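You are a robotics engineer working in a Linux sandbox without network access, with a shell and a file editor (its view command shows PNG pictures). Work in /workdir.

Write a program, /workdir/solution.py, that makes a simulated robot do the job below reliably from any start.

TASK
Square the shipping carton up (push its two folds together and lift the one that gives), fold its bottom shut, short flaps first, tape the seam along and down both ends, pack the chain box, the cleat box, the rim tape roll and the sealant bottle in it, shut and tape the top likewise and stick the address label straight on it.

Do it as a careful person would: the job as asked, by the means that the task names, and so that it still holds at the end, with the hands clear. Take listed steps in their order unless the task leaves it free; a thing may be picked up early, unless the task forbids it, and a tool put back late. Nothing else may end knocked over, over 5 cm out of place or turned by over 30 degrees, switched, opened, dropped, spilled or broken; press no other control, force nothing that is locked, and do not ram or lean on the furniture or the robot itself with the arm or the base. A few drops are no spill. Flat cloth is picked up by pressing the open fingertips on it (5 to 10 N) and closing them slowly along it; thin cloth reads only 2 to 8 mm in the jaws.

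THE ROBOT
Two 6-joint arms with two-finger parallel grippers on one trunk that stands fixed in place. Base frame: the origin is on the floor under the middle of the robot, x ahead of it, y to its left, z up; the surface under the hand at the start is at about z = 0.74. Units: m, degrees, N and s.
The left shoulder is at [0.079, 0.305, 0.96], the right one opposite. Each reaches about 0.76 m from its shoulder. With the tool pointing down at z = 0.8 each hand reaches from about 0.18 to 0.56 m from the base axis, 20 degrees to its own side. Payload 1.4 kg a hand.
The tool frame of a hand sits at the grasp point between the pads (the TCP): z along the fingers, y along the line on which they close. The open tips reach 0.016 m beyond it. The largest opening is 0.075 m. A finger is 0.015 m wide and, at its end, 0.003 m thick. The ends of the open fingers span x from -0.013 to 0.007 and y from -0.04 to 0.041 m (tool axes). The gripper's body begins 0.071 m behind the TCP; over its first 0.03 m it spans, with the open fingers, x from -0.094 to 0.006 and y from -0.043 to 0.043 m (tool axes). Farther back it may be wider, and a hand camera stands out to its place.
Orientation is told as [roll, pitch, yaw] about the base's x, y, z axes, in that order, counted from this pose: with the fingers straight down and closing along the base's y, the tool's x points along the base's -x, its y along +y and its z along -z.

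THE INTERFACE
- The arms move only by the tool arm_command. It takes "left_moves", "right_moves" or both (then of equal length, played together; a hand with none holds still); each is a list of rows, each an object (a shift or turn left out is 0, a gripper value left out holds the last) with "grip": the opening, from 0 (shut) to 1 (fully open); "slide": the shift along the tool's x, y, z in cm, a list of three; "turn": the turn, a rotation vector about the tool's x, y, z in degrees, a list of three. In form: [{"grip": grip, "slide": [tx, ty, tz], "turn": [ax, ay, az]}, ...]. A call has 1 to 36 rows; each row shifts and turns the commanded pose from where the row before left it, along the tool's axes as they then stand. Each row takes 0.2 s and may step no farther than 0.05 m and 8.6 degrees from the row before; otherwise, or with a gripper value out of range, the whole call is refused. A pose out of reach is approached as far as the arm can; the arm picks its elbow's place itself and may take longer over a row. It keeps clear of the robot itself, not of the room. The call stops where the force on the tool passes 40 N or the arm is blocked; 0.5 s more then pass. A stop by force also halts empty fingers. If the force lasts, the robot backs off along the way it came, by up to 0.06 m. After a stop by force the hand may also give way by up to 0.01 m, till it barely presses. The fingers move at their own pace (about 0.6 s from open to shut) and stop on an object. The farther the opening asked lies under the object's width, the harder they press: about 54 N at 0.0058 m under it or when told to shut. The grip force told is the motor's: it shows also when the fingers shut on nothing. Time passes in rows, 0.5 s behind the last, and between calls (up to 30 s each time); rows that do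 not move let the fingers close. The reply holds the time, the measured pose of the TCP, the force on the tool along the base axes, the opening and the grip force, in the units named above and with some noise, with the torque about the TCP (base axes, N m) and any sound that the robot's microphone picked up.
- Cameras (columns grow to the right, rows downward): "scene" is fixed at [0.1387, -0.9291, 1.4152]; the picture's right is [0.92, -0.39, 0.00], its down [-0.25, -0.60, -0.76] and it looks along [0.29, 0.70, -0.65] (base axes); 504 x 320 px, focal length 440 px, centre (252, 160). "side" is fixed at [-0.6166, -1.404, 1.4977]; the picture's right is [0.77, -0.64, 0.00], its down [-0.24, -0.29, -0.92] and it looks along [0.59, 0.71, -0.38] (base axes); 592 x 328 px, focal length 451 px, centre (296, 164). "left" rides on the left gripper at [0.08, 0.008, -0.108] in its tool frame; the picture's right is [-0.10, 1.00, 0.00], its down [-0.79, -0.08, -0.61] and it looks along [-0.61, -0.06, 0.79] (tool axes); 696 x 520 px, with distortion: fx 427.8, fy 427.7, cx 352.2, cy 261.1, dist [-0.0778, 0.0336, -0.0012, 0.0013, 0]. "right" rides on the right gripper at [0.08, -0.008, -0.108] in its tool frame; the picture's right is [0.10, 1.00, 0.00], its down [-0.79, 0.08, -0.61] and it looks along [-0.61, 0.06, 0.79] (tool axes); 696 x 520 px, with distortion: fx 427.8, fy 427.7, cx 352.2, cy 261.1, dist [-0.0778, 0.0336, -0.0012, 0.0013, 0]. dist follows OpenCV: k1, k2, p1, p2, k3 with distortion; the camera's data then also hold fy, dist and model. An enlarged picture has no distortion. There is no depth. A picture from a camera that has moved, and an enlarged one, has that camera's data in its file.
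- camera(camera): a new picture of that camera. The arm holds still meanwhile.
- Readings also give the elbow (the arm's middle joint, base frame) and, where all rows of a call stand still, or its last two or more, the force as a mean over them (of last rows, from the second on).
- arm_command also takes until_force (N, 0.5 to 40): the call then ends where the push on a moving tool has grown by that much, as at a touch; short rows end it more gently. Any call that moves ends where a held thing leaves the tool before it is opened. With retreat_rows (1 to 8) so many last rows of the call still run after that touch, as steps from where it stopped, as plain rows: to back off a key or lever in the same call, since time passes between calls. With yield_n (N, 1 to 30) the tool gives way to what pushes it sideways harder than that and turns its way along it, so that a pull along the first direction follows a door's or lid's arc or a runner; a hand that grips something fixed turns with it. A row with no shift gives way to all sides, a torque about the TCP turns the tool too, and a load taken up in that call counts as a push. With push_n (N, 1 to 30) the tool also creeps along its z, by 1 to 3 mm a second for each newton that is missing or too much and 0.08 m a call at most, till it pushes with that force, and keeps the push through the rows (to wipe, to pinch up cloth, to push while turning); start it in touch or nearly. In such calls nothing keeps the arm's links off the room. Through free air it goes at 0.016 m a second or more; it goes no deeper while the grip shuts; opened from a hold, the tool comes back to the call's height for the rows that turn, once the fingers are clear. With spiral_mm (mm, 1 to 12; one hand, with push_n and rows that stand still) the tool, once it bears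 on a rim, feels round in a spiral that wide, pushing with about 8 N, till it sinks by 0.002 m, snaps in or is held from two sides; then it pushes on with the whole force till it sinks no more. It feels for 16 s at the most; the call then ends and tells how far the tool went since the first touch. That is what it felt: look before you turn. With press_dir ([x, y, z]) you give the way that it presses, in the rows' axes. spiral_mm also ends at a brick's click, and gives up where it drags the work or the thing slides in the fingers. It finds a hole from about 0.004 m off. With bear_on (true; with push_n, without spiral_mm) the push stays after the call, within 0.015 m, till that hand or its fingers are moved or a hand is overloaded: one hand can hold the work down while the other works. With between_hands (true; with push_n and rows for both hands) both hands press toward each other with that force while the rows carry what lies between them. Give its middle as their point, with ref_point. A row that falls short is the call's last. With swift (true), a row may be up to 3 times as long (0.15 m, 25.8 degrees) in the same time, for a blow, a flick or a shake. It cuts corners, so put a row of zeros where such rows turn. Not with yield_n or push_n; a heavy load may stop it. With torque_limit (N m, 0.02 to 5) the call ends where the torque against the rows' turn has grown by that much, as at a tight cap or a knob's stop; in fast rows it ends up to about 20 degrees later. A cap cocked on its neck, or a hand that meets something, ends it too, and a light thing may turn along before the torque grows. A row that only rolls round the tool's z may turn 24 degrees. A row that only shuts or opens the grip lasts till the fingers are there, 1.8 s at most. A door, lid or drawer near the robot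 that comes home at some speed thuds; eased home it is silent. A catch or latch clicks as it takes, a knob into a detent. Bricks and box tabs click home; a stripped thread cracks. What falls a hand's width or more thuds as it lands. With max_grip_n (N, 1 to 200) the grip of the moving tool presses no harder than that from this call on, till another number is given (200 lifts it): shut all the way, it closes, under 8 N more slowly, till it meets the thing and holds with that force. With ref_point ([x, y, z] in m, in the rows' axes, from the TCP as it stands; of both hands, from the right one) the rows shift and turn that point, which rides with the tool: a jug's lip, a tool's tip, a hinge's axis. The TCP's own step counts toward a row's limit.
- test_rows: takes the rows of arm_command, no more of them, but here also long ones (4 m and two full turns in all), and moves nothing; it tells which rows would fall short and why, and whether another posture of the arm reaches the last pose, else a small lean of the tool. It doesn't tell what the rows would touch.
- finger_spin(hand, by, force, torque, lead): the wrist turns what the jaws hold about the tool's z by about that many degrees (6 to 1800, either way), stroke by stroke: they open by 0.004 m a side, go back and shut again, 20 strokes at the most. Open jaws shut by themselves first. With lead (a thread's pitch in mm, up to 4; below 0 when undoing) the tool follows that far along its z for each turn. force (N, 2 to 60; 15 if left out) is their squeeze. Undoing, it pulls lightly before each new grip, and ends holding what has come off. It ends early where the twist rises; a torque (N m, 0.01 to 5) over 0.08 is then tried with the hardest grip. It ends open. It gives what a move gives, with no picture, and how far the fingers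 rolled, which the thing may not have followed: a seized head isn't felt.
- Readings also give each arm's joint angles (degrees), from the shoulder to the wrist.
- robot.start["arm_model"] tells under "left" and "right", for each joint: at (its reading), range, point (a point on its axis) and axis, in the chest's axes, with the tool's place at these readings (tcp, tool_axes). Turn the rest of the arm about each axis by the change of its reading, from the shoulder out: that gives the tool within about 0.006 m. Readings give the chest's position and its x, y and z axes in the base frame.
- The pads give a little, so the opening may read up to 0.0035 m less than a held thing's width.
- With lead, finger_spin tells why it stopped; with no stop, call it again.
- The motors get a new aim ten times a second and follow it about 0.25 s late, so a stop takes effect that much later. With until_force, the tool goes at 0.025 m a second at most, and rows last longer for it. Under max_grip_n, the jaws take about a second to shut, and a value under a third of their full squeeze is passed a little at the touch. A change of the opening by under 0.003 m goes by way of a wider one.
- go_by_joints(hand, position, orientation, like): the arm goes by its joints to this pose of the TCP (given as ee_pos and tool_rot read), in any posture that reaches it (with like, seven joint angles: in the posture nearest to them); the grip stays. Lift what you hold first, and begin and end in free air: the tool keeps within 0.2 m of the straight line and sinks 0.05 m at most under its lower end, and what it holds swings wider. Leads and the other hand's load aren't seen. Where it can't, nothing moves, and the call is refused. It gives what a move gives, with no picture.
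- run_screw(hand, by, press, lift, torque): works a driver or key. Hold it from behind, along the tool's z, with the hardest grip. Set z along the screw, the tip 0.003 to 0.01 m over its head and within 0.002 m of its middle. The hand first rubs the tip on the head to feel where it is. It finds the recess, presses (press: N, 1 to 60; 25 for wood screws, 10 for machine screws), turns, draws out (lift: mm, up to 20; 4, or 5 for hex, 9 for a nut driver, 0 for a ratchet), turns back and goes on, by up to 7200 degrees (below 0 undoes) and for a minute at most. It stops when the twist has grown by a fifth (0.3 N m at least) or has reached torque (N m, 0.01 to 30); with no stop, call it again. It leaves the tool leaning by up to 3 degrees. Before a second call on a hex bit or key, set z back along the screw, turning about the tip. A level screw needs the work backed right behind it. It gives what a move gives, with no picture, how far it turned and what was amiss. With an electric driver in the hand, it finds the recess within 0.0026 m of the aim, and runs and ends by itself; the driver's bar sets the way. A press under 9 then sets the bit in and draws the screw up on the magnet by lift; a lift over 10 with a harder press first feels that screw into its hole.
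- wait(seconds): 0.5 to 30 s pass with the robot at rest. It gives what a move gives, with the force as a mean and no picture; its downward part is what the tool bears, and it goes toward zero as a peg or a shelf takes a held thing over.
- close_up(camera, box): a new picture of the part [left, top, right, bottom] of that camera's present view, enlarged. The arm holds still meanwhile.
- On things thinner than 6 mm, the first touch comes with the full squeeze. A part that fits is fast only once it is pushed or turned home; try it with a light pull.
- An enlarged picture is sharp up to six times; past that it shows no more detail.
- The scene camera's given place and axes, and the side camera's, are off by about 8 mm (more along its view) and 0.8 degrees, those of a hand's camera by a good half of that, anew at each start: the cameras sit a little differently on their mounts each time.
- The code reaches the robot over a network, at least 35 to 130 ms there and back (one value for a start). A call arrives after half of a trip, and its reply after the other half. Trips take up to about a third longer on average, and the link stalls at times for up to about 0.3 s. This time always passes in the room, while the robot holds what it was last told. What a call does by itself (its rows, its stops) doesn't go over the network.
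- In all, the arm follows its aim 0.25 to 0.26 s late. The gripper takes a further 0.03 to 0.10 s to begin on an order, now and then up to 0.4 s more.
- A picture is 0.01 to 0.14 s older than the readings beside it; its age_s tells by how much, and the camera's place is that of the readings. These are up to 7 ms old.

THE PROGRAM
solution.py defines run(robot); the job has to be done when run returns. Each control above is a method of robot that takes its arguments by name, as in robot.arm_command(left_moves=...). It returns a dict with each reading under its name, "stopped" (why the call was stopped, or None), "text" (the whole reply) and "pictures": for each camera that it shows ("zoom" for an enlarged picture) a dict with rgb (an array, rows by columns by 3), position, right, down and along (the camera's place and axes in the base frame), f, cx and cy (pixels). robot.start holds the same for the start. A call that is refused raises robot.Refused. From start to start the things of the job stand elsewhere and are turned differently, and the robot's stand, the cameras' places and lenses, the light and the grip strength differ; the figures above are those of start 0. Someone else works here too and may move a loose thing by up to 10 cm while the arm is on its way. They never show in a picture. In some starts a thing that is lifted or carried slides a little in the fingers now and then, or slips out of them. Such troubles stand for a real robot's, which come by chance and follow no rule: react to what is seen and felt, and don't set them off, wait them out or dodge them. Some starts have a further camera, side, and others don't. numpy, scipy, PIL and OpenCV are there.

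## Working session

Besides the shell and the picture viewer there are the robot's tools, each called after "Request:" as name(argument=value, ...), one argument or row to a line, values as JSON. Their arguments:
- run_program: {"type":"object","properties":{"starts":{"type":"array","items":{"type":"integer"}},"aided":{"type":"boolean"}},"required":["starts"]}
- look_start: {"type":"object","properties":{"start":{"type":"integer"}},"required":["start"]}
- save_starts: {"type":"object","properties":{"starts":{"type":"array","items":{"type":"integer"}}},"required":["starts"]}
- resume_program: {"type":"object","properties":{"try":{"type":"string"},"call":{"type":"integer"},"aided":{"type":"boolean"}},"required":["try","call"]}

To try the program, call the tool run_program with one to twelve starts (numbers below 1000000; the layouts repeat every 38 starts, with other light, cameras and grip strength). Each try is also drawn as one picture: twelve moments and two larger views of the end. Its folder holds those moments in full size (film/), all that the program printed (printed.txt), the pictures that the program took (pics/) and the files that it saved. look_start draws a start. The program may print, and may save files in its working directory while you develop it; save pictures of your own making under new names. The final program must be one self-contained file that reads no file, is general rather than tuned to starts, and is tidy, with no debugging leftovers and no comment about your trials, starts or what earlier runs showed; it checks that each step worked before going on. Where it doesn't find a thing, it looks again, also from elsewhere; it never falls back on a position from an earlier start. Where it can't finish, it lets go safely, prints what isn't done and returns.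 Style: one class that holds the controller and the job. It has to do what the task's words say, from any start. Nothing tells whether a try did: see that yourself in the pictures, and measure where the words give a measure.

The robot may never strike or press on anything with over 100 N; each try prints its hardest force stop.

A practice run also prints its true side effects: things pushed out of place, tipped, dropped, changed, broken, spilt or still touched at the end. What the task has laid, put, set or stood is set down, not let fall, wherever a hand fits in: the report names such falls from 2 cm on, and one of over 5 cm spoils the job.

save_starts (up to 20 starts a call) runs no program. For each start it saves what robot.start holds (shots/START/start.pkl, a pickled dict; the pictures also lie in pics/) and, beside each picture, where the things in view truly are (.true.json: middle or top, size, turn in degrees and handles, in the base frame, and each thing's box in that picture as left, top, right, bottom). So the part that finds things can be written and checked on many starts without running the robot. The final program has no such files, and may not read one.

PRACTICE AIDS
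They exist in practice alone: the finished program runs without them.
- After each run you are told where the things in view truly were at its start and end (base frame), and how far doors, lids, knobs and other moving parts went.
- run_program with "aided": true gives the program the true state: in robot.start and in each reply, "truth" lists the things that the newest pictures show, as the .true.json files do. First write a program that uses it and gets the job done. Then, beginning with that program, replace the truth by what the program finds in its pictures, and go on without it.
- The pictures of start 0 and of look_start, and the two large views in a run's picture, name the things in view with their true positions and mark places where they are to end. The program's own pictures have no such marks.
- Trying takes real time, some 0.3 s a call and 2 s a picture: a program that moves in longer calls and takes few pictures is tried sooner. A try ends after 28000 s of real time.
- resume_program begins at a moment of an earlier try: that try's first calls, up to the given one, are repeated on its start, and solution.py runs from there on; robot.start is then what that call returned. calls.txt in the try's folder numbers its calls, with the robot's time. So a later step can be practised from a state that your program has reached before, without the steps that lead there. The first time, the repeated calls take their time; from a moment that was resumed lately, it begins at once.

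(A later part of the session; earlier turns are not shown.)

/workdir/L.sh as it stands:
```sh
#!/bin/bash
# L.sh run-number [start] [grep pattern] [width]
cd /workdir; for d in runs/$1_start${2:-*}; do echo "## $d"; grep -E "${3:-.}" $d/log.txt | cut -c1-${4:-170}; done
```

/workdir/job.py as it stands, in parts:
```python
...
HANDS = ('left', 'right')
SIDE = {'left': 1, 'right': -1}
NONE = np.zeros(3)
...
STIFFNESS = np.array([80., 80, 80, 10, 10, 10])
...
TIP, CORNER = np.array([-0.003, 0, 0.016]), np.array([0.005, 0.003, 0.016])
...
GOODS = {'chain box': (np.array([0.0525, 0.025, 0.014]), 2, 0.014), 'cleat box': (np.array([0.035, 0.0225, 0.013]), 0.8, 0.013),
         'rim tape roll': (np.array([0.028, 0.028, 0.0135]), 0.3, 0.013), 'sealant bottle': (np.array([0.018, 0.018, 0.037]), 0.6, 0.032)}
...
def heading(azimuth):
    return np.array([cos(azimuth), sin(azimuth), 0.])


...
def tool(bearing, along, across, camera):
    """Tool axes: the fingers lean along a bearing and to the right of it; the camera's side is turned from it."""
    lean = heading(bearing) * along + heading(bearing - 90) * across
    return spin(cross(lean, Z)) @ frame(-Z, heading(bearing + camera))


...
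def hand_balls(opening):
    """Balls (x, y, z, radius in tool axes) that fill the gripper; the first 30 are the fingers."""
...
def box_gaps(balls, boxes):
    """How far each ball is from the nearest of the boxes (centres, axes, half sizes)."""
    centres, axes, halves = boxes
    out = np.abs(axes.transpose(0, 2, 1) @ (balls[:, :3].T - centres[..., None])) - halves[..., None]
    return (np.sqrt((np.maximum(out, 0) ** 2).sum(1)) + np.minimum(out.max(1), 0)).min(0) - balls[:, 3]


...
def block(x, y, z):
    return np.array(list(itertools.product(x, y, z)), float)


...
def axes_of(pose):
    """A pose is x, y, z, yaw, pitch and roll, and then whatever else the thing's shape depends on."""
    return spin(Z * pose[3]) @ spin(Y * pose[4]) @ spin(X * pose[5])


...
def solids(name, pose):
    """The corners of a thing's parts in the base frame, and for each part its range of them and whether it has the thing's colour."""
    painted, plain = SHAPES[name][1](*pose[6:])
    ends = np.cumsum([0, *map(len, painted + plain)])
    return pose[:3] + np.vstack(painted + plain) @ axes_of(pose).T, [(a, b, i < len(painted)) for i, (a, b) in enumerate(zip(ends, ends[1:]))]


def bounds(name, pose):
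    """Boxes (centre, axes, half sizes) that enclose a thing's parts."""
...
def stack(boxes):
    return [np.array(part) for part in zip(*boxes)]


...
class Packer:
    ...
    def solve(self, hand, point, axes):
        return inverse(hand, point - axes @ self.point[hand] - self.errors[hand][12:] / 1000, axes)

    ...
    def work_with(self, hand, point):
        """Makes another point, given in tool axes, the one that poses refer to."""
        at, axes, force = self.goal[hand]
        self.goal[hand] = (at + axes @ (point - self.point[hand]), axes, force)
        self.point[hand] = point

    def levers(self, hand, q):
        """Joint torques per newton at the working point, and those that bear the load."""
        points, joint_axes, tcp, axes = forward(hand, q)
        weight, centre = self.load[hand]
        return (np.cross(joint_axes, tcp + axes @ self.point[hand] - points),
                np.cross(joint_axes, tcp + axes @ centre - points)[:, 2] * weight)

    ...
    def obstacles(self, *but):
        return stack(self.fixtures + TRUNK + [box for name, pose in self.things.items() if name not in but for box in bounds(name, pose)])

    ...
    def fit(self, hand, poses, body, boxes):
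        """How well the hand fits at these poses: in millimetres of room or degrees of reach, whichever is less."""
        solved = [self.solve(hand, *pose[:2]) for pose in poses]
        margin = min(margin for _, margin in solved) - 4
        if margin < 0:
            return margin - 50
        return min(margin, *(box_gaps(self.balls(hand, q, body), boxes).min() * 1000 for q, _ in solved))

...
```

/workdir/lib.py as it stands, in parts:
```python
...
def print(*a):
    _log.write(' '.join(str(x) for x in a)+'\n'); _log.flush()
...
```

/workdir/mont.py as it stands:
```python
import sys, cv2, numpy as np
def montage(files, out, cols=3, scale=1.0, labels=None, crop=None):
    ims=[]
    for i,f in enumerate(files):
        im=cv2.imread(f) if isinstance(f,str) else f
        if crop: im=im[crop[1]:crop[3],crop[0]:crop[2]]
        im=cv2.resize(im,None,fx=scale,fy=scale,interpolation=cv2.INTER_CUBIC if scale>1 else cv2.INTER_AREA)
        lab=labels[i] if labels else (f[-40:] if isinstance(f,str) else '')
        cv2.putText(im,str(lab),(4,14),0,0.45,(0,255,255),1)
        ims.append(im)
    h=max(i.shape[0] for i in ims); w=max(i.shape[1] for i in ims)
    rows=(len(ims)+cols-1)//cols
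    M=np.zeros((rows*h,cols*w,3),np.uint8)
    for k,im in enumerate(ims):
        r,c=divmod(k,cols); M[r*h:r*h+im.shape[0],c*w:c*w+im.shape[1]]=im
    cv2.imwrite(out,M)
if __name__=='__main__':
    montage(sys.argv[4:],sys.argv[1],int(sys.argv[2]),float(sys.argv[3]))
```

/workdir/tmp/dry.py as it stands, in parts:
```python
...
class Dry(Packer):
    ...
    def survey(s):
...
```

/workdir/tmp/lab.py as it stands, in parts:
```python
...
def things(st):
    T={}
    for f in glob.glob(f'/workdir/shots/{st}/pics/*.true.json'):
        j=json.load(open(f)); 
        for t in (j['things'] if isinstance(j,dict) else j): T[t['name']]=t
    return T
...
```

Request:
run_program(
  starts=[37,12,9,29,0,23],
  aided=true,
)

```text
start 37: the program ran to its end; ended at 1647 s after 703 calls; force stops 0; side effects: chain box was let fall 3 cm into its place; picture: runs/066_start37/film.png
truly, at the start (base frame, m): shipping carton middle [0.515, -0.165, 0.742], turned -90.0 degrees; chain box middle [0.539, 0.225, 0.754], turned -13.0 degrees; shipping carton inside top [0.468, -0.165, 0.818], turned -90.0 degrees; cleat box middle [0.376, 0.013, 0.753], turned -174.0 degrees; rim tape roll middle [0.598, -0.029, 0.753], turned -8.0 degrees; sealant bottle middle [0.329, 0.147, 0.777], turned -115.0 degrees; address label middle [0.59, 0.11, 0.815], turned -90.0 degrees; shipping carton front bottom flap middle [0.424, -0.165, 0.742], turned to 0.0 degrees (shut 90.0, open 0.0); shipping carton left bottom flap middle [0.428, -0.135, 0.748], turned to 0.0 degrees (shut 90.0, open 0.0); shipping carton back bottom flap middle [0.424, -0.315, 0.751], turned to 0.0 degrees (shut 90.0, open 0.0); shipping carton right bottom flap middle [0.428, -0.345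, 0.744], turned to -0.0 degrees (shut 90.0, open 0.0); shipping carton left wall middle [0.515, -0.135, 0.748], turned to 2.0 degrees (shut 90.0, open 0.0); shipping carton back wall middle [0.515, -0.315, 0.751], turned to 178.0 degrees (shut 90.0, open 0.0); shipping carton right wall middle [0.515, -0.345, 0.744], turned to 2.0 degrees (shut 90.0, open 0.0); pad pin middle [0.465, 0.348, 0.766], turned 14.0 degrees; shipping carton left top flap middle [0.602, -0.135, 0.748], turned to 0.0 degrees (shut 90.0, open 0.0)
truly, at the end (base frame, m): shipping carton middle [0.48, -0.101, 0.795], turned -45.0 degrees; chain box middle [0.414, -0.114, 0.761], turned 121.0 degrees; shipping carton inside top [0.426, -0.155, 0.748], turned -45.0 degrees; cleat box middle [0.474, -0.191, 0.76], turned -51.0 degrees; rim tape roll middle [0.37, -0.154, 0.761], turned 90.0 degrees; sealant bottle middle [0.401, -0.201, 0.78], turned -27.0 degrees; address label middle [0.453, -0.135, 0.85], turned -135.0 degrees
truly, parts that move: shipping carton front bottom flap turns from 90 (shut) to 0 (open) degrees: 0 at the start, 0 to 90.4 on the way, 90 at the end; shipping carton left bottom flap turns from 90 (shut) to 0 (open) degrees: 0 at the start, 0 to 153.5 on the way, 89.7 at the end; shipping carton back bottom flap turns from 90 (shut) to 0 (open) degrees: 0 at the start, -20.8 to 90.4 on the way, 90 at the end; shipping carton right bottom flap turns from 90 (shut) to 0 (open) degrees: -0 at the start, -1.5 to 152.6 on the way, 89.7 at the end; shipping carton left wall turns from 90 (shut) to 0 (open) degrees: 2 at the start, 2 to 135 on the way, 87.4 at the end; shipping carton back wall turns from 90 (shut) to 0 (open) degrees: 178 at the start, 45 to 178 on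 the way, 92.6 at the end; shipping carton right wall turns from 90 (shut) to 0 (open) degrees: 2 at the start, 2 to 135 on the way, 87.4 at the end; shipping carton left top flap turns from 90 (shut) to 0 (open) degrees: 0 at the start, -0.6 to 153.4 on the way, 92.5 at the end

start 12: the program ran to its end; ended at 839 s after 356 calls; force stops 0; side effects: none; picture: runs/066_start12/film.png
truly, at the start (base frame, m): shipping carton middle [0.417, -0.301, 0.742], turned -84.0 degrees; chain box middle [0.334, 0.182, 0.754], turned 92.0 degrees; shipping carton inside top [0.37, -0.306, 0.818], turned -84.0 degrees; cleat box middle [0.397, -0.022, 0.753], turned 18.0 degrees; rim tape roll middle [0.539, -0.018, 0.753], turned 39.0 degrees; sealant bottle middle [0.406, -0.135, 0.777], turned -2.0 degrees; address label middle [0.478, 0.15, 0.815], turned -118.0 degrees; pad pin middle [0.415, 0.298, 0.766], turned 14.0 degrees; shipping carton left bottom flap middle [0.326, -0.281, 0.748], turned to 0.0 degrees (shut 90.0, open 0.0); transport wedge middle [0.485, 0.294, 0.779], turned -90.0 degrees; shipping carton front bottom flap middle [0.326, -0.311, 0.742], turned to 0.0 degrees (shut 90.0, open 0.0); pin board middle [0.45, 0.295, 0.754], turned -90.0 degrees; shipping carton left wall middle [0.413, -0.271, 0.748], turned to 2.0 degrees (shut 90.0, open 0.0); pad board middle [0.45, 0.565, 0.752], turned -90.0 degrees; shipping carton back bottom flap middle [0.342, -0.46, 0.751], turned to 0.0 degrees (shut 90.0, open 0.0); shipping carton left top flap middle [0.5, -0.262, 0.748], turned to 0.0 degrees (shut 90.0, open 0.0)
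truly, at the end (base frame, m): shipping carton middle [0.351, -0.201, 0.869], turned -45.0 degrees; chain box middle [0.334, 0.182, 0.754], turned 92.0 degrees; shipping carton inside top [0.405, -0.146, 0.916], turned -45.0 degrees; cleat box middle [0.286, 0.04, 0.753], turned -150.0 degrees; rim tape roll middle [0.564, 0.002, 0.753], turned 39.0 degrees; sealant bottle middle [0.589, -0.279, 0.777], turned -33.0 degrees; address label middle [0.478, 0.15, 0.815], turned -118.0 degrees
truly, parts that move: shipping carton left bottom flap turns from 90 (shut) to 0 (open) degrees: 0 at the start, 0 to 152.7 on the way, 92.4 at the end; shipping carton front bottom flap turns from 90 (shut) to 0 (open) degrees: 0 at the start, -5.4 to 90.4 on the way, 90.4 at the end; shipping carton left wall turns from 90 (shut) to 0 (open) degrees: 2 at the start, 2 to 135 on the way, 87.5 at the end; shipping carton back bottom flap turns from 90 (shut) to 0 (open) degrees: 0 at the start, -30.2 to 90.4 on the way, 90.3 at the end; shipping carton left top flap turns from 90 (shut) to 0 (open) degrees: 0 at the start, 0 to 0 on the way, 0 at the end; shipping carton front top flap turns from 90 (shut) to 0 (open) degrees: 0 at the start, 0 to 3 on the way, 1.9 at the end; shipping carton back wall turns from 90 (shut) to 0 (open) degrees: 178 at the start, 45 to 178 on the way, 92.5 at the end; shipping carton right bottom flap turns from 90 (shut) to 0 (open) degrees: -0 at the start, -4.8 to 151.7 on the way, 91.6 at the end

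start 9: the program ran to its end; ended at 378 s after 164 calls; force stops 0; side effects: none; picture: runs/066_start9/film.png
truly, at the start (base frame, m): shipping carton middle [0.48, -0.177, 0.742], turned -104.0 degrees; chain box middle [0.375, 0.105, 0.754], turned 80.0 degrees; shipping carton inside top [0.434, -0.166, 0.818], turned -104.0 degrees; cleat box middle [0.484, 0.169, 0.753], turned -144.0 degrees; rim tape roll middle [0.448, -0.016, 0.753], turned 89.0 degrees; sealant bottle middle [0.326, -0.065, 0.777], turned 171.0 degrees; address label middle [0.541, 0.026, 0.815], turned -76.0 degrees; shipping carton back bottom flap middle [0.354, -0.3, 0.751], turned to 0.0 degrees (shut 90.0, open 0.0); shipping carton front bottom flap middle [0.391, -0.155, 0.742], turned to 0.0 degrees (shut 90.0, open 0.0); shipping carton left bottom flap middle [0.403, -0.126, 0.748], turned to 0.0 degrees (shut 90.0, open 0.0); shipping carton right bottom flap middle [0.35, -0.33, 0.744], turned to -0.0 degrees (shut 90.0, open 0.0); shipping carton back wall middle [0.442, -0.322, 0.751], turned to 178.0 degrees (shut 90.0, open 0.0); shipping carton left wall middle [0.487, -0.148, 0.748], turned to 2.0 degrees (shut 90.0, open 0.0); shipping carton right wall middle [0.435, -0.352, 0.744], turned to 2.0 degrees (shut 90.0, open 0.0); pad pin middle [0.465, 0.298, 0.766], turned 14.0 degrees; shipping carton back top flap middle [0.531, -0.345, 0.751], turned to 0.0 degrees (shut 90.0, open 0.0)
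truly, at the end (base frame, m): shipping carton middle [0.49, -0.148, 0.742], turned -108.0 degrees; chain box middle [0.377, 0.156, 0.754], turned 90.0 degrees; shipping carton inside top [0.445, -0.133, 0.818], turned -108.0 degrees; cleat box middle [0.484, 0.169, 0.753], turned -144.0 degrees; rim tape roll middle [0.358, 0.277, 0.753], turned 135.0 degrees; sealant bottle middle [0.339, 0.376, 0.777], turned -114.0 degrees; address label middle [0.546, 0.042, 0.816], turned -77.0 degrees
truly, parts that move: shipping carton back bottom flap turns from 90 (shut) to 0 (open) degrees: 0 at the start, 0 to 0 on the way, 0 at the end; shipping carton front bottom flap turns from 90 (shut) to 0 (open) degrees: 0 at the start, 0 to 0 on the way, 0 at the end; shipping carton left bottom flap turns from 90 (shut) to 0 (open) degrees: 0 at the start, 0 to 0.4 on the way, 0.3 at the end; shipping carton right bottom flap turns from 90 (shut) to 0 (open) degrees: -0 at the start, -0 to -0 on the way, -0 at the end; shipping carton back wall turns from 90 (shut) to 0 (open) degrees: 178 at the start, 178 to 178 on the way, 178 at the end; shipping carton left wall turns from 90 (shut) to 0 (open) degrees: 2 at the start, 2 to 2 on the way, 2 at the end; shipping carton right wall turns from 90 (shut) to 0 (open) degrees: 2 at the start, 2 to 2 on the way, 2 at the end; shipping carton back top flap turns from 90 (shut) to 0 (open) degrees: 0 at the start, 0 to 0 on the way, 0 at the end

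start 29: the program ran to its end; ended at 426 s after 163 calls; force stops 0; side effects: none; picture: runs/066_start29/film.png
truly, at the start (base frame, m): shipping carton middle [0.492, -0.177, 0.742], turned -74.0 degrees; chain box middle [0.492, 0.205, 0.754], turned 108.0 degrees; shipping carton inside top [0.447, -0.19, 0.818], turned -74.0 degrees; cleat box middle [0.515, 0.052, 0.753], turned -18.0 degrees; rim tape roll middle [0.652, -0.03, 0.753], turned -148.0 degrees; sealant bottle middle [0.466, -0.021, 0.777], turned 73.0 degrees; address label middle [0.705, 0.097, 0.815], turned -58.0 degrees; shipping carton left bottom flap middle [0.4, -0.172, 0.748], turned to 0.0 degrees (shut 90.0, open 0.0); shipping carton front bottom flap middle [0.405, -0.202, 0.742], turned to 0.0 degrees (shut 90.0, open 0.0); shipping carton left wall middle [0.484, -0.148, 0.748], turned to 2.0 degrees (shut 90.0, open 0.0); pad pin middle [0.515, 0.349, 0.766], turned 14.0 degrees; shipping carton back bottom flap middle [0.447, -0.346, 0.751], turned to 0.0 degrees (shut 90.0, open 0.0); shipping carton left top flap middle [0.568, -0.123, 0.748], turned to 0.0 degrees (shut 90.0, open 0.0); pin board middle [0.55, 0.345, 0.754], turned -90.0 degrees; shipping carton front top flap middle [0.58, -0.151, 0.742], turned to 0.0 degrees (shut 90.0, open 0.0); transport wedge middle [0.585, 0.344, 0.779], turned -90.0 degrees
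truly, at the end (base frame, m): shipping carton middle [0.497, -0.066, 0.742], turned -97.0 degrees; chain box middle [0.492, 0.205, 0.754], turned 108.0 degrees; shipping carton inside top [0.451, -0.06, 0.818], turned -97.0 degrees; cleat box middle [0.518, 0.063, 0.753], turned -7.0 degrees; rim tape roll middle [0.66, -0.027, 0.753], turned -155.0 degrees; sealant bottle middle [0.427, 0.12, 0.777], turned 87.0 degrees; address label middle [0.705, 0.097, 0.815], turned -58.0 degrees
truly, parts that move: shipping carton left bottom flap turns from 90 (shut) to 0 (open) degrees: 0 at the start, 0 to 2.8 on the way, 1.3 at the end; shipping carton front bottom flap turns from 90 (shut) to 0 (open) degrees: 0 at the start, 0 to 1.2 on the way, 1.1 at the end; shipping carton left wall turns from 90 (shut) to 0 (open) degrees: 2 at the start, 2 to 100 on the way, 66.7 at the end; shipping carton back bottom flap turns from 90 (shut) to 0 (open) degrees: 0 at the start, 0 to 0 on the way, 0 at the end; shipping carton left top flap turns from 90 (shut) to 0 (open) degrees: 0 at the start, 0 to 0 on the way, 0 at the end; shipping carton front top flap turns from 90 (shut) to 0 (open) degrees: 0 at the start, 0 to 0 on the way, 0 at the end; shipping carton right bottom flap turns from 90 (shut) to 0 (open) degrees: -0 at the start, -0 to -0 on the way, -0 at the end; shipping carton back wall turns from 90 (shut) to 0 (open) degrees: 178 at the start, 80 to 178 on the way, 113.3 at the end

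start 0: the program ran to its end; ended at 1587 s after 671 calls; force stops 0; side effects: chain box was let fall 3 cm into its place; cleat box was let fall 4 cm into its place; picture: runs/066_start0/film.png
truly, at the start (base frame, m): shipping carton middle [0.452, -0.319, 0.742], turned -104.0 degrees; chain box middle [0.338, 0.083, 0.754], turned 1.0 degrees; shipping carton inside top [0.406, -0.308, 0.818], turned -104.0 degrees; cleat box middle [0.307, -0.014, 0.753], turned 8.0 degrees; rim tape roll middle [0.496, -0.105, 0.753], turned -106.0 degrees; sealant bottle middle [0.311, -0.169, 0.777], turned 27.0 degrees; address label middle [0.527, 0.068, 0.815], turned -111.0 degrees; shipping carton front bottom flap middle [0.363, -0.297, 0.742], turned to 0.0 degrees (shut 90.0, open 0.0); shipping carton left bottom flap middle [0.374, -0.269, 0.748], turned to 0.0 degrees (shut 90.0, open 0.0); shipping carton back bottom flap middle [0.328, -0.443, 0.751], turned to 0.0 degrees (shut 90.0, open 0.0); pad pin middle [0.415, 0.249, 0.766], turned 14.0 degrees; shipping carton right bottom flap middle [0.325, -0.473, 0.744], turned to -0.0 degrees (shut 90.0, open 0.0); shipping carton left wall middle [0.459, -0.289, 0.748], turned to 2.0 degrees (shut 90.0, open 0.0); shipping carton back wall middle [0.417, -0.464, 0.751], turned to 178.0 degrees (shut 90.0, open 0.0); pin board middle [0.45, 0.245, 0.754], turned -90.0 degrees; pad board middle [0.45, 0.515, 0.752], turned -90.0 degrees
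truly, at the end (base frame, m): shipping carton middle [0.46, -0.104, 0.795], turned -45.0 degrees; shipping carton inside top [0.406, -0.159, 0.748], turned -45.0 degrees; cleat box middle [0.452, -0.198, 0.76], turned 130.0 degrees; rim tape roll middle [0.35, -0.159, 0.761], turned 7.0 degrees; sealant bottle middle [0.383, -0.201, 0.78], turned 134.0 degrees; address label middle [0.527, 0.068, 0.815], turned -111.0 degrees
truly, parts that move: shipping carton front bottom flap turns from 90 (shut) to 0 (open) degrees: 0 at the start, -1.5 to 90.4 on the way, 90 at the end; shipping carton left bottom flap turns from 90 (shut) to 0 (open) degrees: 0 at the start, 0 to 153.5 on the way, 89.7 at the end; shipping carton back bottom flap turns from 90 (shut) to 0 (open) degrees: 0 at the start, -29.7 to 90.4 on the way, 90 at the end; shipping carton right bottom flap turns from 90 (shut) to 0 (open) degrees: -0 at the start, -0 to 152.5 on the way, 89.7 at the end; shipping carton left wall turns from 90 (shut) to 0 (open) degrees: 2 at the start, 2 to 135 on the way, 87.4 at the end; shipping carton back wall turns from 90 (shut) to 0 (open) degrees: 178 at the start, 45 to 178 on the way, 92.6 at the end; shipping carton right wall turns from 90 (shut) to 0 (open) degrees: 2 at the start, 2 to 135 on the way, 87.4 at the end; shipping carton left top flap turns from 90 (shut) to 0 (open) degrees: 0 at the start, -0.9 to 153.1 on the way, 92.4 at the end

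start 23: the program ran to its end; ended at 352 s after 148 calls; force stops 1, the hardest at 40 N; side effects: none; picture: runs/066_start23/film.png
truly, at the start (base frame, m): shipping carton middle [0.465, -0.115, 0.742], turned -90.0 degrees; chain box middle [0.407, 0.277, 0.754], turned 17.0 degrees; shipping carton inside top [0.418, -0.115, 0.818], turned -90.0 degrees; cleat box middle [0.291, 0.105, 0.753], turned 88.0 degrees; rim tape roll middle [0.548, 0.022, 0.753], turned -80.0 degrees; sealant bottle middle [0.297, -0.045, 0.777], turned -79.0 degrees; address label middle [0.54, 0.16, 0.815], turned -90.0 degrees; shipping carton left bottom flap middle [0.378, -0.085, 0.748], turned to 0.0 degrees (shut 90.0, open 0.0); shipping carton front bottom flap middle [0.374, -0.115, 0.742], turned to 0.0 degrees (shut 90.0, open 0.0); pad pin middle [0.415, 0.399, 0.766], turned 14.0 degrees; shipping carton back bottom flap middle [0.374, -0.265, 0.751], turned to 0.0 degrees (shut 90.0, open 0.0); shipping carton left wall middle [0.465, -0.085, 0.748], turned to 2.0 degrees (shut 90.0, open 0.0); transport wedge middle [0.485, 0.394, 0.779], turned -90.0 degrees; pin board middle [0.45, 0.395, 0.754], turned -90.0 degrees; shipping carton back wall middle [0.465, -0.265, 0.751], turned to 178.0 degrees (shut 90.0, open 0.0); shipping carton right wall middle [0.465, -0.295, 0.744], turned to 2.0 degrees (shut 90.0, open 0.0)
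truly, at the end (base frame, m): shipping carton middle [0.467, -0.162, 0.742], turned -83.0 degrees; chain box middle [0.407, 0.277, 0.754], turned 17.0 degrees; shipping carton inside top [0.42, -0.168, 0.818], turned -83.0 degrees; cleat box middle [0.291, 0.105, 0.753], turned 88.0 degrees; rim tape roll middle [0.284, 0.221, 0.753], turned -95.0 degrees; sealant bottle middle [0.403, 0.162, 0.777], turned -49.0 degrees; address label middle [0.54, 0.16, 0.815], turned -90.0 degrees
truly, parts that move: shipping carton left bottom flap turns from 90 (shut) to 0 (open) degrees: 0 at the start, 0 to 0 on the way, 0 at the end; shipping carton front bottom flap turns from 90 (shut) to 0 (open) degrees: 0 at the start, 0 to 0.1 on the way, 0.1 at the end; shipping carton back bottom flap turns from 90 (shut) to 0 (open) degrees: 0 at the start, 0 to 0.4 on the way, 0.4 at the end; shipping carton left wall turns from 90 (shut) to 0 (open) degrees: 2 at the start, 2 to 2 on the way, 2 at the end; shipping carton back wall turns from 90 (shut) to 0 (open) degrees: 178 at the start, 178 to 178 on the way, 178 at the end; shipping carton right wall turns from 90 (shut) to 0 (open) degrees: 2 at the start, 2 to 2 on the way, 2 at the end; shipping carton left top flap turns from 90 (shut) to 0 (open) degrees: 0 at the start, 0 to 0 on the way, 0 at the end; shipping carton front top flap turns from 90 (shut) to 0 (open) degrees: 0 at the start, 0 to 0.1 on the way, 0.1 at the end
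```

```bash
cd /workdir; ./L.sh 066 '*' 'TROUBLE|Trying|MISSED|front|finished|Error|LET_GO|Not done|packed' 150
```

```text
## runs/066_start0
   front 0.245
   !! TROUBLE ['square:1020']
Trying to square the carton up: a fingertip has slipped over its fold
   !! TROUBLE ['tape:1372', 'move:486', 'command:492']
Trying to tape the top: the arms stopped: stopped in row 9 (left hand): the arm was blocked (hand on something outside); the commanded pose is now the
   !! TROUBLE ['tape:1372', 'move:486', 'command:492']
Trying to tape the top: the arms stopped: stopped in row 9 (left hand): the arm was blocked (hand on something outside); the commanded pose is now the
finished t 1587 real 1634 cpu 84
## runs/066_start12
   front 0.245
   !! TROUBLE ['square:1020']
Trying to square the carton up: a fingertip has slipped over its fold
   !! TROUBLE ['tape:1369', 'travel:596']
Trying to tape the bottom: the left arm cannot reach far enough
   !! TROUBLE ['tape:1369', 'travel:596']
Trying to tape the bottom: the left arm cannot reach far enough
finished t 839 real 864 cpu 55
## runs/066_start23
   front 0.240
   !! TROUBLE ['square:1020']
Trying to square the carton up: a fingertip has slipped over its fold
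   !! TROUBLE ['square:1018', 'push:989', 'move:486', 'command:492']
Trying to square the carton up: the arms stopped: stopped in row 3 (left hand): the force on the tool passed its limit at 40 N (the readings are from 
finished t 352 real 339 cpu 43
## runs/066_start29
   front 0.355
   [110] MISSED carton 4v 0.17/466 u1.0 [619 -81 818] 103 [5 1 1 1 0 0] err [-8 -35 -1] 20.5
   [114] MISSED carton 6v 0.38/677 u0.7 [626 -113 818] 86 [8 1 3 -2 1 2] err [-3 -22 0] 2.5
   [122] MISSED carton 10v 0.43/1117 u0.5 [626 -107 818] 86 [14 1 4 -4 1 1] err [-2 -10 1] 3.0
   [127] MISSED carton 12v 0.31/1340 u0.6 [628 -106 818] 89 [10 3 4 -2 3 2] err [-1 -22 -1] 6.0
   !! TROUBLE ['stand_up:1063', 'look_at_carton:963', 'look_for:875']
Trying to stand it on its head: the carton is not to be found
   [141] MISSED carton 4v 0.39/479 u0.9 [625 -114 818] 83 [10 -3 3 -4 -1 -4] err [-1 -17 2] 0.1
   [145] MISSED carton 6v 0.47/699 u0.8 [625 -119 818] 83 [15 2 0 -1 0 0] err [-1 -15 0] 0.3
   [151] MISSED carton 10v 0.43/1129 u0.8 [625 -119 818] 83 [14 3 2 -2 -1 0] err [-1 -16 0] 0.2
   [155] MISSED carton 12v 0.34/1396 u0.6 [626 -116 818] 85 [10 2 4 -2 0 2] err [-1 -22 -1] 1.9
   !! TROUBLE ['stand_up:1063', 'look_at_carton:963', 'look_for:875']
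Trying to stand it on its head: the carton is not to be found
finished t 426 real 425 cpu 46
## runs/066_start37
   front 0.285
   !! TROUBLE ['pack:1283', 'carry:1214', 'travel:598', 'move:486', 'command:492']
Trying to pack the chain box: the arms stopped: stopped in row 1 (right hand): the held thing left the tool; the commanded pose is now the measured on
   !! TROUBLE ['fold_long_flaps:1155', 'fold:1131']
Trying to fold the long top flaps: a flap does not give
The carton is packed, taped and labelled.
finished t 1647 real 1819 cpu 91
## runs/066_start9
   front 0.300
   !! TROUBLE ['square:1020']
Trying to square the carton up: a fingertip has slipped over its fold
   !! TROUBLE ['square:1020']
Trying to square the carton up: a fingertip has slipped over its fold
finished t 378 real 371 cpu 45
```

View /workdir/runs/066_start37/film.png

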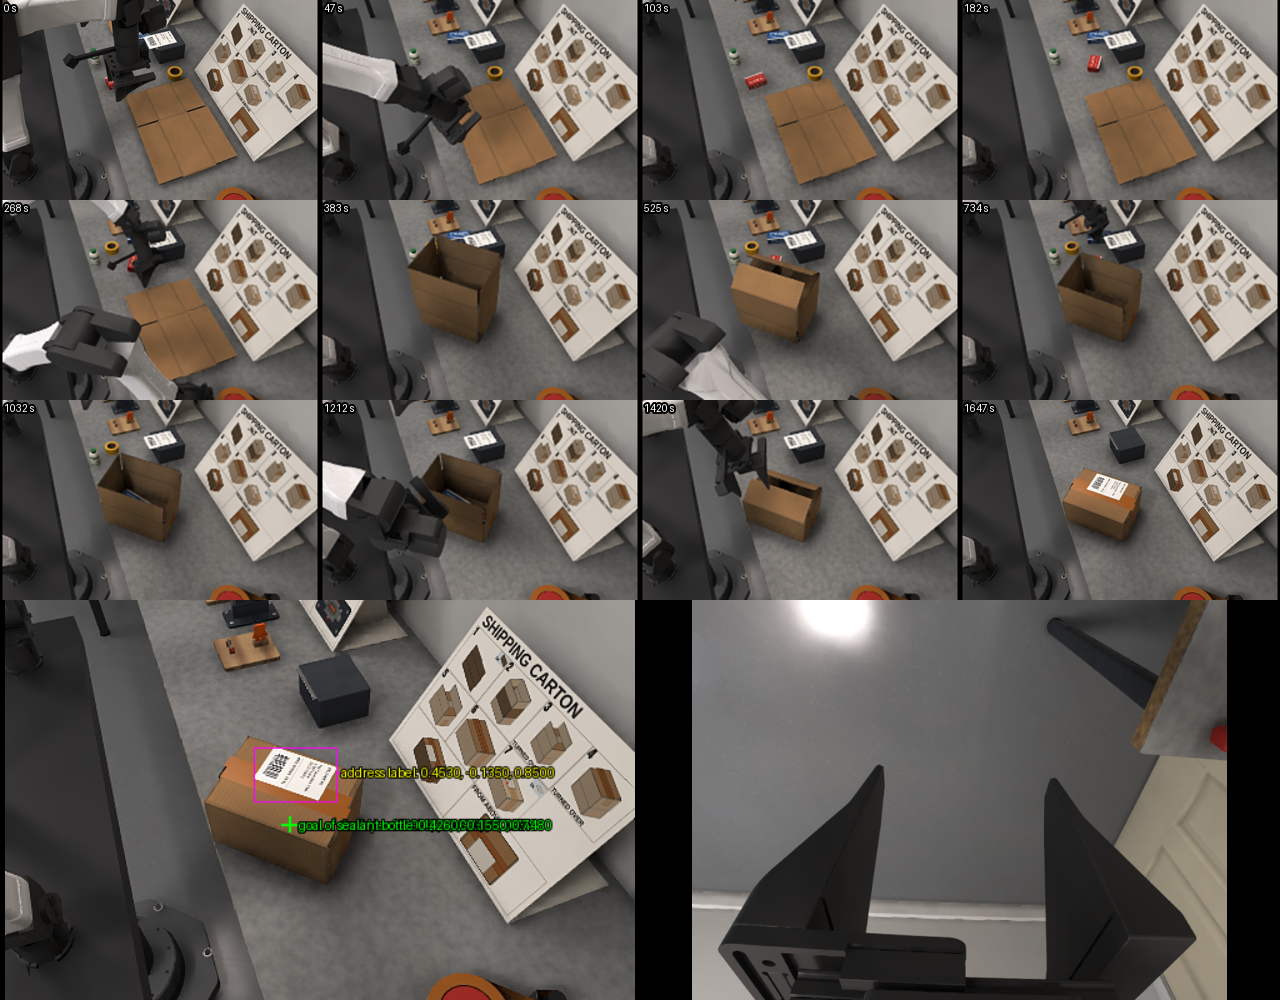

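```bash
cd /workdir; for s in 37 0 9; do echo "## $s"; sed -n '/== 2 /,/== 3 /p' runs/066_start$s/log.txt | grep -v 'bB=' | cut -c1-190 | head -24; done
```

```text
## 37
== 2 square the carton up [call 92, t 244, real 259, cpu 38]
   [98] found flat carton 4v 0.99/619 u0.2 [502 -165 741] -90  err [0 -1 -1] -0.4
   [99] square:1009 |l [458 -53 772] e[-4 0 -1] a1 F[0 0 1] w0
   [100] square:1010 |r [458 -430 783] e[-2 0 2] a0 F[1 1 -1] w0
   [104] check_unmoved flat carton 4v 0.97/356 u0.3 [501 -166 741] -90  err [-1 -1 -1] -0.0
   [105] square:1012 |l [455 -50 740] e[-7 4 -3] a2 F[1 -1 -4] w0 |r [457 -432 742] e[-3 -1 -2] a1 F[1 0 -2] w0
   [106] square:1015 |r [458 -425 747] e[-2 0 -2] a0 F[1 0 0] w0
   [107] square:1016 |r [460 -426 748] e[0 -1 -1] a0 F[0 0 0] w0
   [108] square:1016 |r [460 -426 749] e[1 -1 0] a0 F[0 0 0] w0
   [109] square:1016 |r [460 -425 750] e[0 0 1] a1 F[0 0 0] w0
   [122] square:1038 |l [454 -53 740] e[-8 3 -3] a2 F[1 -3 -5] w0 |r [456 -240 886] e[-5 -2 -8] a2 F[0 1 -3] w0
   [123] square:1039 |l [461 4 859] e[-2 -1 -4] a1 F[0 1 1] w0
   [126] square:1041 |r [454 -161 846] e[-8 -3 -6] a2 F[2 3 -4] w0
   [127] square:1043 |r [467 -140 845] e[5 2 13] a2 F[3 4 -7] w0
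   [129] square:1047 |r [459 -238 888] e[-2 0 -5] a1 F[-1 -1 1] w0
   [130] square:1048 |r [460 -250 933] e[-1 1 -2] a0 F[0 -1 1] w0
== 3 stand it on its head [call 130, t 317, real 335, cpu 39]
## 0
== 2 square the carton up [call 133, t 305, real 298, cpu 43]
   [140] found flat carton 4v 0.99/657 u0.2 [444 -317 740] -104  err [0 0 -2] 0.3
   [141] square:1009 |l [435 -199 777] e[3 0 4] a1 F[0 0 -1] w0
   [142] square:1010 |r [344 -565 784] e[1 1 3] a0 F[0 0 -1] w0
   [146] check_unmoved flat carton 4v 0.92/343 u0.3 [445 -319 740] -104  err [1 -1 -2] 0.1
   [147] square:1012 |l [430 -194 741] e[-1 6 -2] a1 F[0 -1 -5] w0 |r [343 -567 743] e[0 -2 0] a1 F[0 0 -2] w0
   [148] square:1015 |r [342 -559 747] e[-2 2 -3] a1 F[0 -1 1] w0
   [149] square:1016 |r [344 -561 752] e[0 -1 2] a0 F[0 0 0] w0
   [150] square:1016 |r [345 -561 751] e[1 -1 1] a0 F[0 0 0] w0
   [151] square:1016 |r [345 -560 750] e[1 1 0] a0 F[0 0 0] w0
   !! TROUBLE ['square:1020']
   [155] at |l [367 -258 744] e[-65 -56 1] a12 F[-1 -3 -2] w0 |r [356 -444 792] e[7 93 42] a24 F[0 0 0] w0
Trying to square the carton up: a fingertip has slipped over its fold
   [169] found flat carton 4v 0.98/524 u0.2 [411 -361 740] -86  err [1 -1 -2] -0.4
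   [170] square:1009 |l [367 -252 775] e[4 0 2] a0 F[0 -1 -1] w0
   [171] square:1010 |r [388 -630 783] e[0 -1 2] a0 F[0 0 -1] w0
   [175] check_unmoved flat carton 4v 0.94/340 u0.4 [412 -362 740] -87  err [2 -2 -2] -0.5
   [176] square:1012 |l [363 -247 741] e[-1 7 -2] a2 F[1 -3 -5] w0 |r [386 -631 743] e[-1 -3 0] a1 F[1 0 -3] w0
   [177] square:1015 |r [385 -621 745] e[-3 3 -5] a1 F[0 0 1] w0
   [178] square:1016 |r [389 -626 753] e[2 -2 3] a0 F[0 0 0] w0
   [179] square:1016 |r [387 -624 751] e[0 0 2] a0 F[0 0 0] w0
   [180] square:1016 |r [388 -624 750] e[0 0 1] a0 F[0 0 0] w0
   [193] square:1038 |l [370 -253 742] e[6 2 -1] a1 F[0 -3 -5] w0 |r [374 -437 889] e[-1 -1 -4] a1 F[-1 1 -3] w0
   [194] square:1039 |l [362 -195 861] e[2 -1 -2] a0 F[0 0 0] w0
## 9
== 2 square the carton up [call 109, t 264, real 264, cpu 39]
   [115] found flat carton 4v 0.99/626 u0.2 [478 -174 740] -105  err [0 1 -2] -0.5
   [116] square:1009 |l [471 -57 776] e[3 -1 3] a0 F[1 -1 -1] w0
   [117] square:1010 |r [373 -420 780] e[0 1 0] a0 F[0 0 1] w0
   [121] check_unmoved flat carton 4v 0.92/308 u0.4 [478 -175 740] -105  err [0 0 -2] -0.5
   [122] square:1012 |l [468 -66 766] e[1 -10 23] a3 F[3 -4 -10] w0 |r [372 -424 742] e[-1 -3 -2] a1 F[0 1 -2] w0
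   [123] square:1015 |r [371 -417 746] e[-3 -1 -3] a1 F[0 0 0] w0
   [124] square:1016 |r [375 -414 748] e[1 2 0] a1 F[0 0 1] w0
   [125] square:1016 |r [375 -415 749] e[1 1 0] a1 F[0 -1 1] w0
   !! TROUBLE ['square:1020']
   [129] at |l [393 -120 751] e[-73 -61 8] a17 F[-1 -2 -4] w0 |r [370 -319 786] e[-11 73 38] a20 F[0 0 0] w0
Trying to square the carton up: a fingertip has slipped over its fold
   [142] found flat carton 4v 0.96/497 u0.2 [479 -167 740] -106  err [1 1 -2] -0.2
   [143] square:1009 |l [475 -48 776] e[3 0 3] a0 F[0 -1 -1] w0
   [144] square:1010 |r [364 -409 779] e[-2 1 -1] a1 F[0 0 0] w0
   [148] check_unmoved flat carton 4v 0.91/290 u0.4 [479 -167 740] -106  err [1 1 -2] -0.3
   [149] square:1012 |l [473 -47 751] e[2 2 8] a1 F[2 -4 -7] w0 |r [365 -414 742] e[-1 -4 -2] a1 F[1 1 -2] w0
   [150] square:1015 |r [365 -405 744] e[-3 1 -4] a1 F[0 0 0] w0
   [151] square:1016 |r [369 -407 748] e[1 -1 0] a0 F[0 0 1] w0
   [152] square:1016 |r [369 -405 750] e[1 0 2] a1 F[0 0 0] w0
   [153] square:1016 |r [368 -406 749] e[0 -1 1] a1 F[0 0 0] w0
   !! TROUBLE ['square:1020']
   [157] at |l [388 -116 751] e[-83 -65 8] a19 F[0 -1 -4] w0 |r [367 -318 784] e[-8 64 37] a18 F[0 1 0] w0
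Trying to square the carton up: a fingertip has slipped over its fold
```

```bash
cd /workdir; for s in 29 23 12; do echo "## $s"; sed -n '/== 2 /,/== 3 /p' runs/066_start$s/log.txt | grep -v 'bB=\|:1016\|:1009\|:1010\|check_un' | cut -c1-190 | head -16; done; ls runs/066_start9/film runs/066_start9/pics | tail -32 | tr '\n' ' '
```

```text
## 29
== 2 square the carton up [call 65, t 178, real 201, cpu 35]
   [71] found flat carton 4v 0.95/655 u0.2 [496 -180 740] -74  err [0 1 -2] 0.1
   [78] square:1012 |l [423 -78 740] e[-4 7 -3] a2 F[1 -2 -5] w0 |r [531 -447 745] e[0 -2 3] a1 F[1 0 -3] w0
   [79] square:1015 |r [527 -439 747] e[-3 1 -6] a1 F[0 0 1] w0
   [95] square:1038 |l [428 -82 741] e[0 4 -2] a1 F[1 -3 -5] w0 |r [480 -261 895] e[2 0 2] a1 F[0 1 -5] w0
   [96] square:1039 |l [412 -28 860] e[1 -1 -3] a0 F[-1 1 1] w0
   [99] square:1041 |r [446 -185 845] e[-10 -1 -6] a3 F[1 1 -2] w0
   [100] square:1043 |r [443 -170 826] e[-8 -2 -5] a2 F[1 2 -2] w0
   [102] square:1047 |r [476 -262 892] e[-2 -1 -1] a1 F[0 0 -1] w0
   [103] square:1048 |r [482 -273 931] e[0 1 -4] a0 F[-1 -1 2] w0
== 3 stand it on its head [call 103, t 256, real 283, cpu 37]
## 23
== 2 square the carton up [call 91, t 241, real 247, cpu 38]
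   [97] found flat carton 4v 0.97/566 u0.2 [454 -119 740] -90  err [0 0 -2] -0.4
   [104] square:1012 |l [411 -2 739] e[-4 6 -4] a2 F[0 -1 -4] w0 |r [409 -384 742] e[-3 0 -2] a1 F[1 1 -2] w0
   [105] square:1015 |r [411 -379 746] e[-1 0 -3] a1 F[0 0 1] w0
   !! TROUBLE ['square:1020']
   [112] at |l [394 -73 757] e[-20 -63 14] a12 F[0 -1 0] w0 |r [364 -273 772] e[-48 81 24] a24 F[2 2 0] w0
Trying to square the carton up: a fingertip has slipped over its fold
   [126] found flat carton 4v 0.95/604 u0.2 [454 -157 741] -80  err [1 1 -1] -0.4
        lB=0 rB=-0 bT=-0 fT=0 lT=0 bW=178 lW=2 rW=2 ([464, -153, 742], -80.0, 0)
   [133] square:1012 |l [473 -34 738] e[-2 7 -5] a2 F[1 -1 -4] w0 |r [538 -415 742] e[1 -3 0] a1 F[0 1 -2] w0
        lB=0 bT=-0 fT=0 lT=0 rT=0 bW=178 lW=2 rW=2 ([464, -153, 742], -80.0, 0)
   [134] square:1015 |r [534 -409 746] e[-3 -2 -4] a1 F[1 0 0] w0
        lB=0 bT=-0 fT=0 lT=0 rT=0 bW=178 lW=2 rW=2 ([464, -153, 742], -80.0, 0)
        lB=0 bT=-0 fT=0 lT=0 rT=0 bW=178 lW=2 rW=2 ([464, -153, 742], -80.0, 0)
        lB=0 bT=-0 fT=0 lT=0 rT=0 bW=178 lW=2 rW=2 ([464, -153, 742], -80.0, 0)
   !! TROUBLE ['square:1018', 'push:989', 'move:486', 'command:492']
## 12
== 2 square the carton up [call 116, t 295, real 299, cpu 40]
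   [122] found flat carton 4v 0.91/532 u0.2 [408 -303 742] -84  err [1 0 0] -0.2
   [129] square:1012 |l [353 -190 739] e[-3 7 -4] a2 F[0 -2 -5] w0 |r [392 -571 745] e[-3 -1 2] a1 F[1 0 -3] w0
   [130] square:1015 |r [391 -563 747] e[-3 2 -5] a1 F[0 0 1] w0
   !! TROUBLE ['square:1020']
   [137] at |l [341 -253 768] e[-16 -55 25] a12 F[0 -1 -1] w0 |r [370 -444 771] e[-22 97 19] a25 F[0 1 0] w0
Trying to square the carton up: a fingertip has slipped over its fold
   [151] found flat carton 4v 0.93/582 u0.2 [413 -302 741] -85  err [0 1 -1] -0.3
   [158] square:1012 |l [360 -187 740] e[-4 7 -3] a2 F[1 -2 -5] w0 |r [392 -570 744] e[-3 -1 2] a1 F[1 0 -3] w0
   [159] square:1015 |r [390 -562 747] e[-4 2 -4] a1 F[0 0 0] w0
   [175] square:1038 |l [362 -193 740] e[-2 3 -3] a1 F[0 -3 -5] w0 |r [375 -376 891] e[-5 2 -2] a1 F[1 1 -5] w0
   [176] square:1039 |l [360 -136 861] e[1 -1 -2] a0 F[0 1 1] w0
   [179] square:1041 |r [367 -294 848] e[-6 4 -3] a1 F[0 0 -2] w0
   [180] square:1043 |r [380 -280 844] e[9 2 13] a3 F[3 3 -9] w0
   [182] square:1047 |r [375 -375 889] e[-5 3 -4] a1 F[0 -1 0] w0
   [183] square:1048 |r [379 -390 932] e[-2 1 -3] a0 F[-1 0 1] w0
136_left.json 136_left.png 138_right.json 138_right.png 139_zoom.json 139_zoom.png 140_zoom.json 140_zoom.png 144_left.json 144_left.png 145_right.json 145_right.png 146_zoom.json 146_zoom.png 147_zoom.json 147_zoom.png 166_left.json 166_left.png 169_right.json 169_right.png 170_zoom.json 170_zoom.png 171_zoom.json 171_zoom.png 174_left.json 174_left.png 175_right.json 175_right.png 176_zoom.json 176_zoom.png 177_zoom.json 177_zoom.png 
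```

```bash
cd /workdir; ls runs/066_start9/film | tr '\n' ' '; python3 mont.py tmp/m.png 2 0.8 runs/066_start9/pics/144_left.png runs/066_start9/pics/145_right.png runs/066_start9/pics/146_zoom.png runs/066_start9/pics/147_zoom.png
```

```text
00_0s.png 01_25s.png 02_49s.png 03_68s.png 04_93s.png 05_137s.png 06_153s.png 07_190s.png 08_233s.png 09_282s.png 10_333s.png 11_378s.png 
```

View /workdir/tmp/m.png

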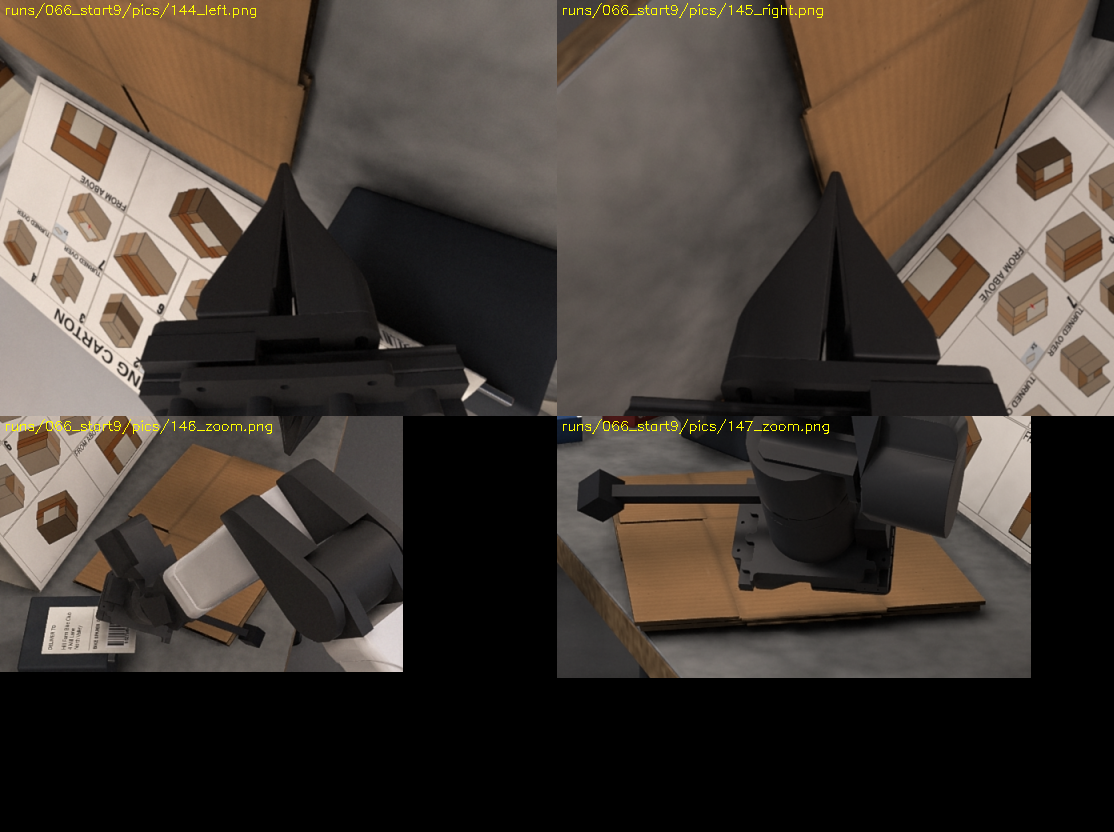

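```bash
cd /workdir; cat > tmp/t2.py <<'E'
from dry import *
out=[]
for st in range(38):
    D=Dry(st); D.survey(); 
    for k in GOODS: del D.things[k]
    flat=D.things['flat carton']; along,across=heading(flat[3]),heading(flat[3]+90); body,boxes=hand_balls(0),D.obstacles('flat carton')
    for h in HANDS: D.work_with(h,CORNER*[1,-SIDE[h],1])
    def best(hand,at,force,sides,alongs=range(-15,46,5)):
        o=[]
        for lean in itertools.product(alongs,sides):
            R=tool(flat[3]+90,*lean,180+20*SIDE[hand]); tr=np.abs(np.degrees(D.levers(hand,D.solve(hand,at,R)[0])[0]@force/STIFFNESS)).max()
            o.append((min(D.fit(hand,[(at+Z*.008,R)],body,boxes),8)-2*max(tr-13,0),lean))
        return max(o)
    wall=np.insert(flat[:3]+block([-0.105],np.linspace(-0.12,0.12,13),[0])@axes_of(flat).T,3,0.008,axis=1); wall=np.vstack([wall+np.r_[(Z-along)*h,0] for h in np.linspace(0.03,0.11,9)])
    over=next((by for by in np.arange(0,0.08,0.01) if box_gaps(wall+np.r_[along*by,0],boxes).min()>0.002),0.08)
    L=[max(best('left',flat[:3]+along*(by-.109)+across*a+Z*.003,along*19-Z*10,(26,32,38))[0] for a in(-.03,0,.03)) for by in (0,.02,.04,.06)]
    Rr=[max(best('right',flat[:3]+along*(by+.255)+across*a+Z*.01,-along*19,range(-55,-20,5))[0] for a in(-.03,0,.03)) for by in (0,.02,.04,.06)]
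    up=best('left',flat[:3]-along*.115+Z*.003,NONE,(-20,-10,0,10))
    cs=solids('flat carton',flat)[0]; gaps=[box_gaps(np.insert(cs+along*by+Z*.001,3,0,axis=1),stack(bounds('card',D.things['card'])+bounds('tape gun',D.things['tape gun']))).min()*1000 for by in(0,.06)]
    if min(L[0],Rr[0])<4 or over: print(st,np.round(flat[[0,1,3]],2),'over %.2f'%over,'L',np.round(L).astype(int),'R',np.round(Rr).astype(int),'up %.0f'%up[0],up[1],'gap',np.round(gaps))
E
./py tmp/t2.py; sed -n '/== 2 /,/== 3 /p' runs/066_start23/log.txt | tail -6 | cut -c1-260
```

```text
4 [  0.47  -0.26 -96.  ] over 0.01 L [8 8 8 8] R [7 5 3 2] up 8 (45, 10) gap [29. 26.]
9 [   0.48   -0.18 -104.  ] over 0.05 L [-10  -8  -1   1] R [8 8 8 8] up 8 (45, -20) gap [54. 46.]
12 [  0.42  -0.3  -84.  ] over 0.00 L [8 8 8 8] R [-16 -15 -15 -21] up 8 (45, 10) gap [ 5. -9.]
13 [   0.47   -0.22 -115.  ] over 0.01 L [8 8 8 8] R [8 8 8 8] up 8 (45, 10) gap [-0. -9.]
14 [  0.42  -0.2  -70.  ] over 0.00 L [8 8 8 8] R [ -3  -7 -15 -25] up 8 (45, 10) gap [55.  7.]
15 [  0.47  -0.18 -61.  ] over 0.00 L [8 8 8 8] R [ -13  -91 -110 -129] up 8 (45, 10) gap [27.  2.]
16 [  0.48  -0.19 -74.  ] over 0.00 L [8 8 8 8] R [ -1  -9 -18 -31] up 8 (45, 10) gap [11.  3.]
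24 [  0.43  -0.17 -96.  ] over 0.02 L [8 8 8 8] R [8 8 8 8] up 8 (45, 10) gap [69. 57.]
25 [  0.44  -0.29 -86.  ] over 0.00 L [8 8 8 8] R [ 1  0 -2 -4] up 8 (45, 10) gap [63.  3.]
26 [  0.52  -0.06 -90.  ] over 0.00 L [8 8 8 8] R [  2   3  -2 -12] up 8 (45, 10) gap [40. 20.]
29 [  0.49  -0.18 -74.  ] over 0.00 L [8 8 8 8] R [  1   0  -8 -17] up 8 (45, 10) gap [49. 22.]
30 [  0.42  -0.24 -84.  ] over 0.00 L [8 8 8 8] R [ -1  -3  -5 -11] up 8 (45, 10) gap [20. -9.]
32 [  0.46  -0.2  -72.  ] over 0.00 L [8 8 8 8] R [ -3 -11 -21 -33] up 8 (45, 10) gap [30.  0.]
35 [  0.5   -0.16 -96.  ] over 0.03 L [8 8 8 8] R [8 8 8 8] up 8 (45, 10) gap [50. 56.]
36 [  0.52  -0.12 -87.  ] over 0.00 L [8 8 8 8] R [-12 -21 -25 -25] up 8 (45, 10) gap [20. -3.]
        bB=0 lB=0 bT=-0 fT=0 lT=0 rT=0 bW=178 lW=2 rW=2 ([467, -162, 742], -83.0, 0)
Trying to square the carton up: the arms stopped: stopped in row 3 (left hand): the force on the tool passed its limit at 40 N (the readings are from after the stop); the commanded pose is now the measured one
   resync left None
   resync right None
gave up
finished t 352 real 339 cpu 43
```

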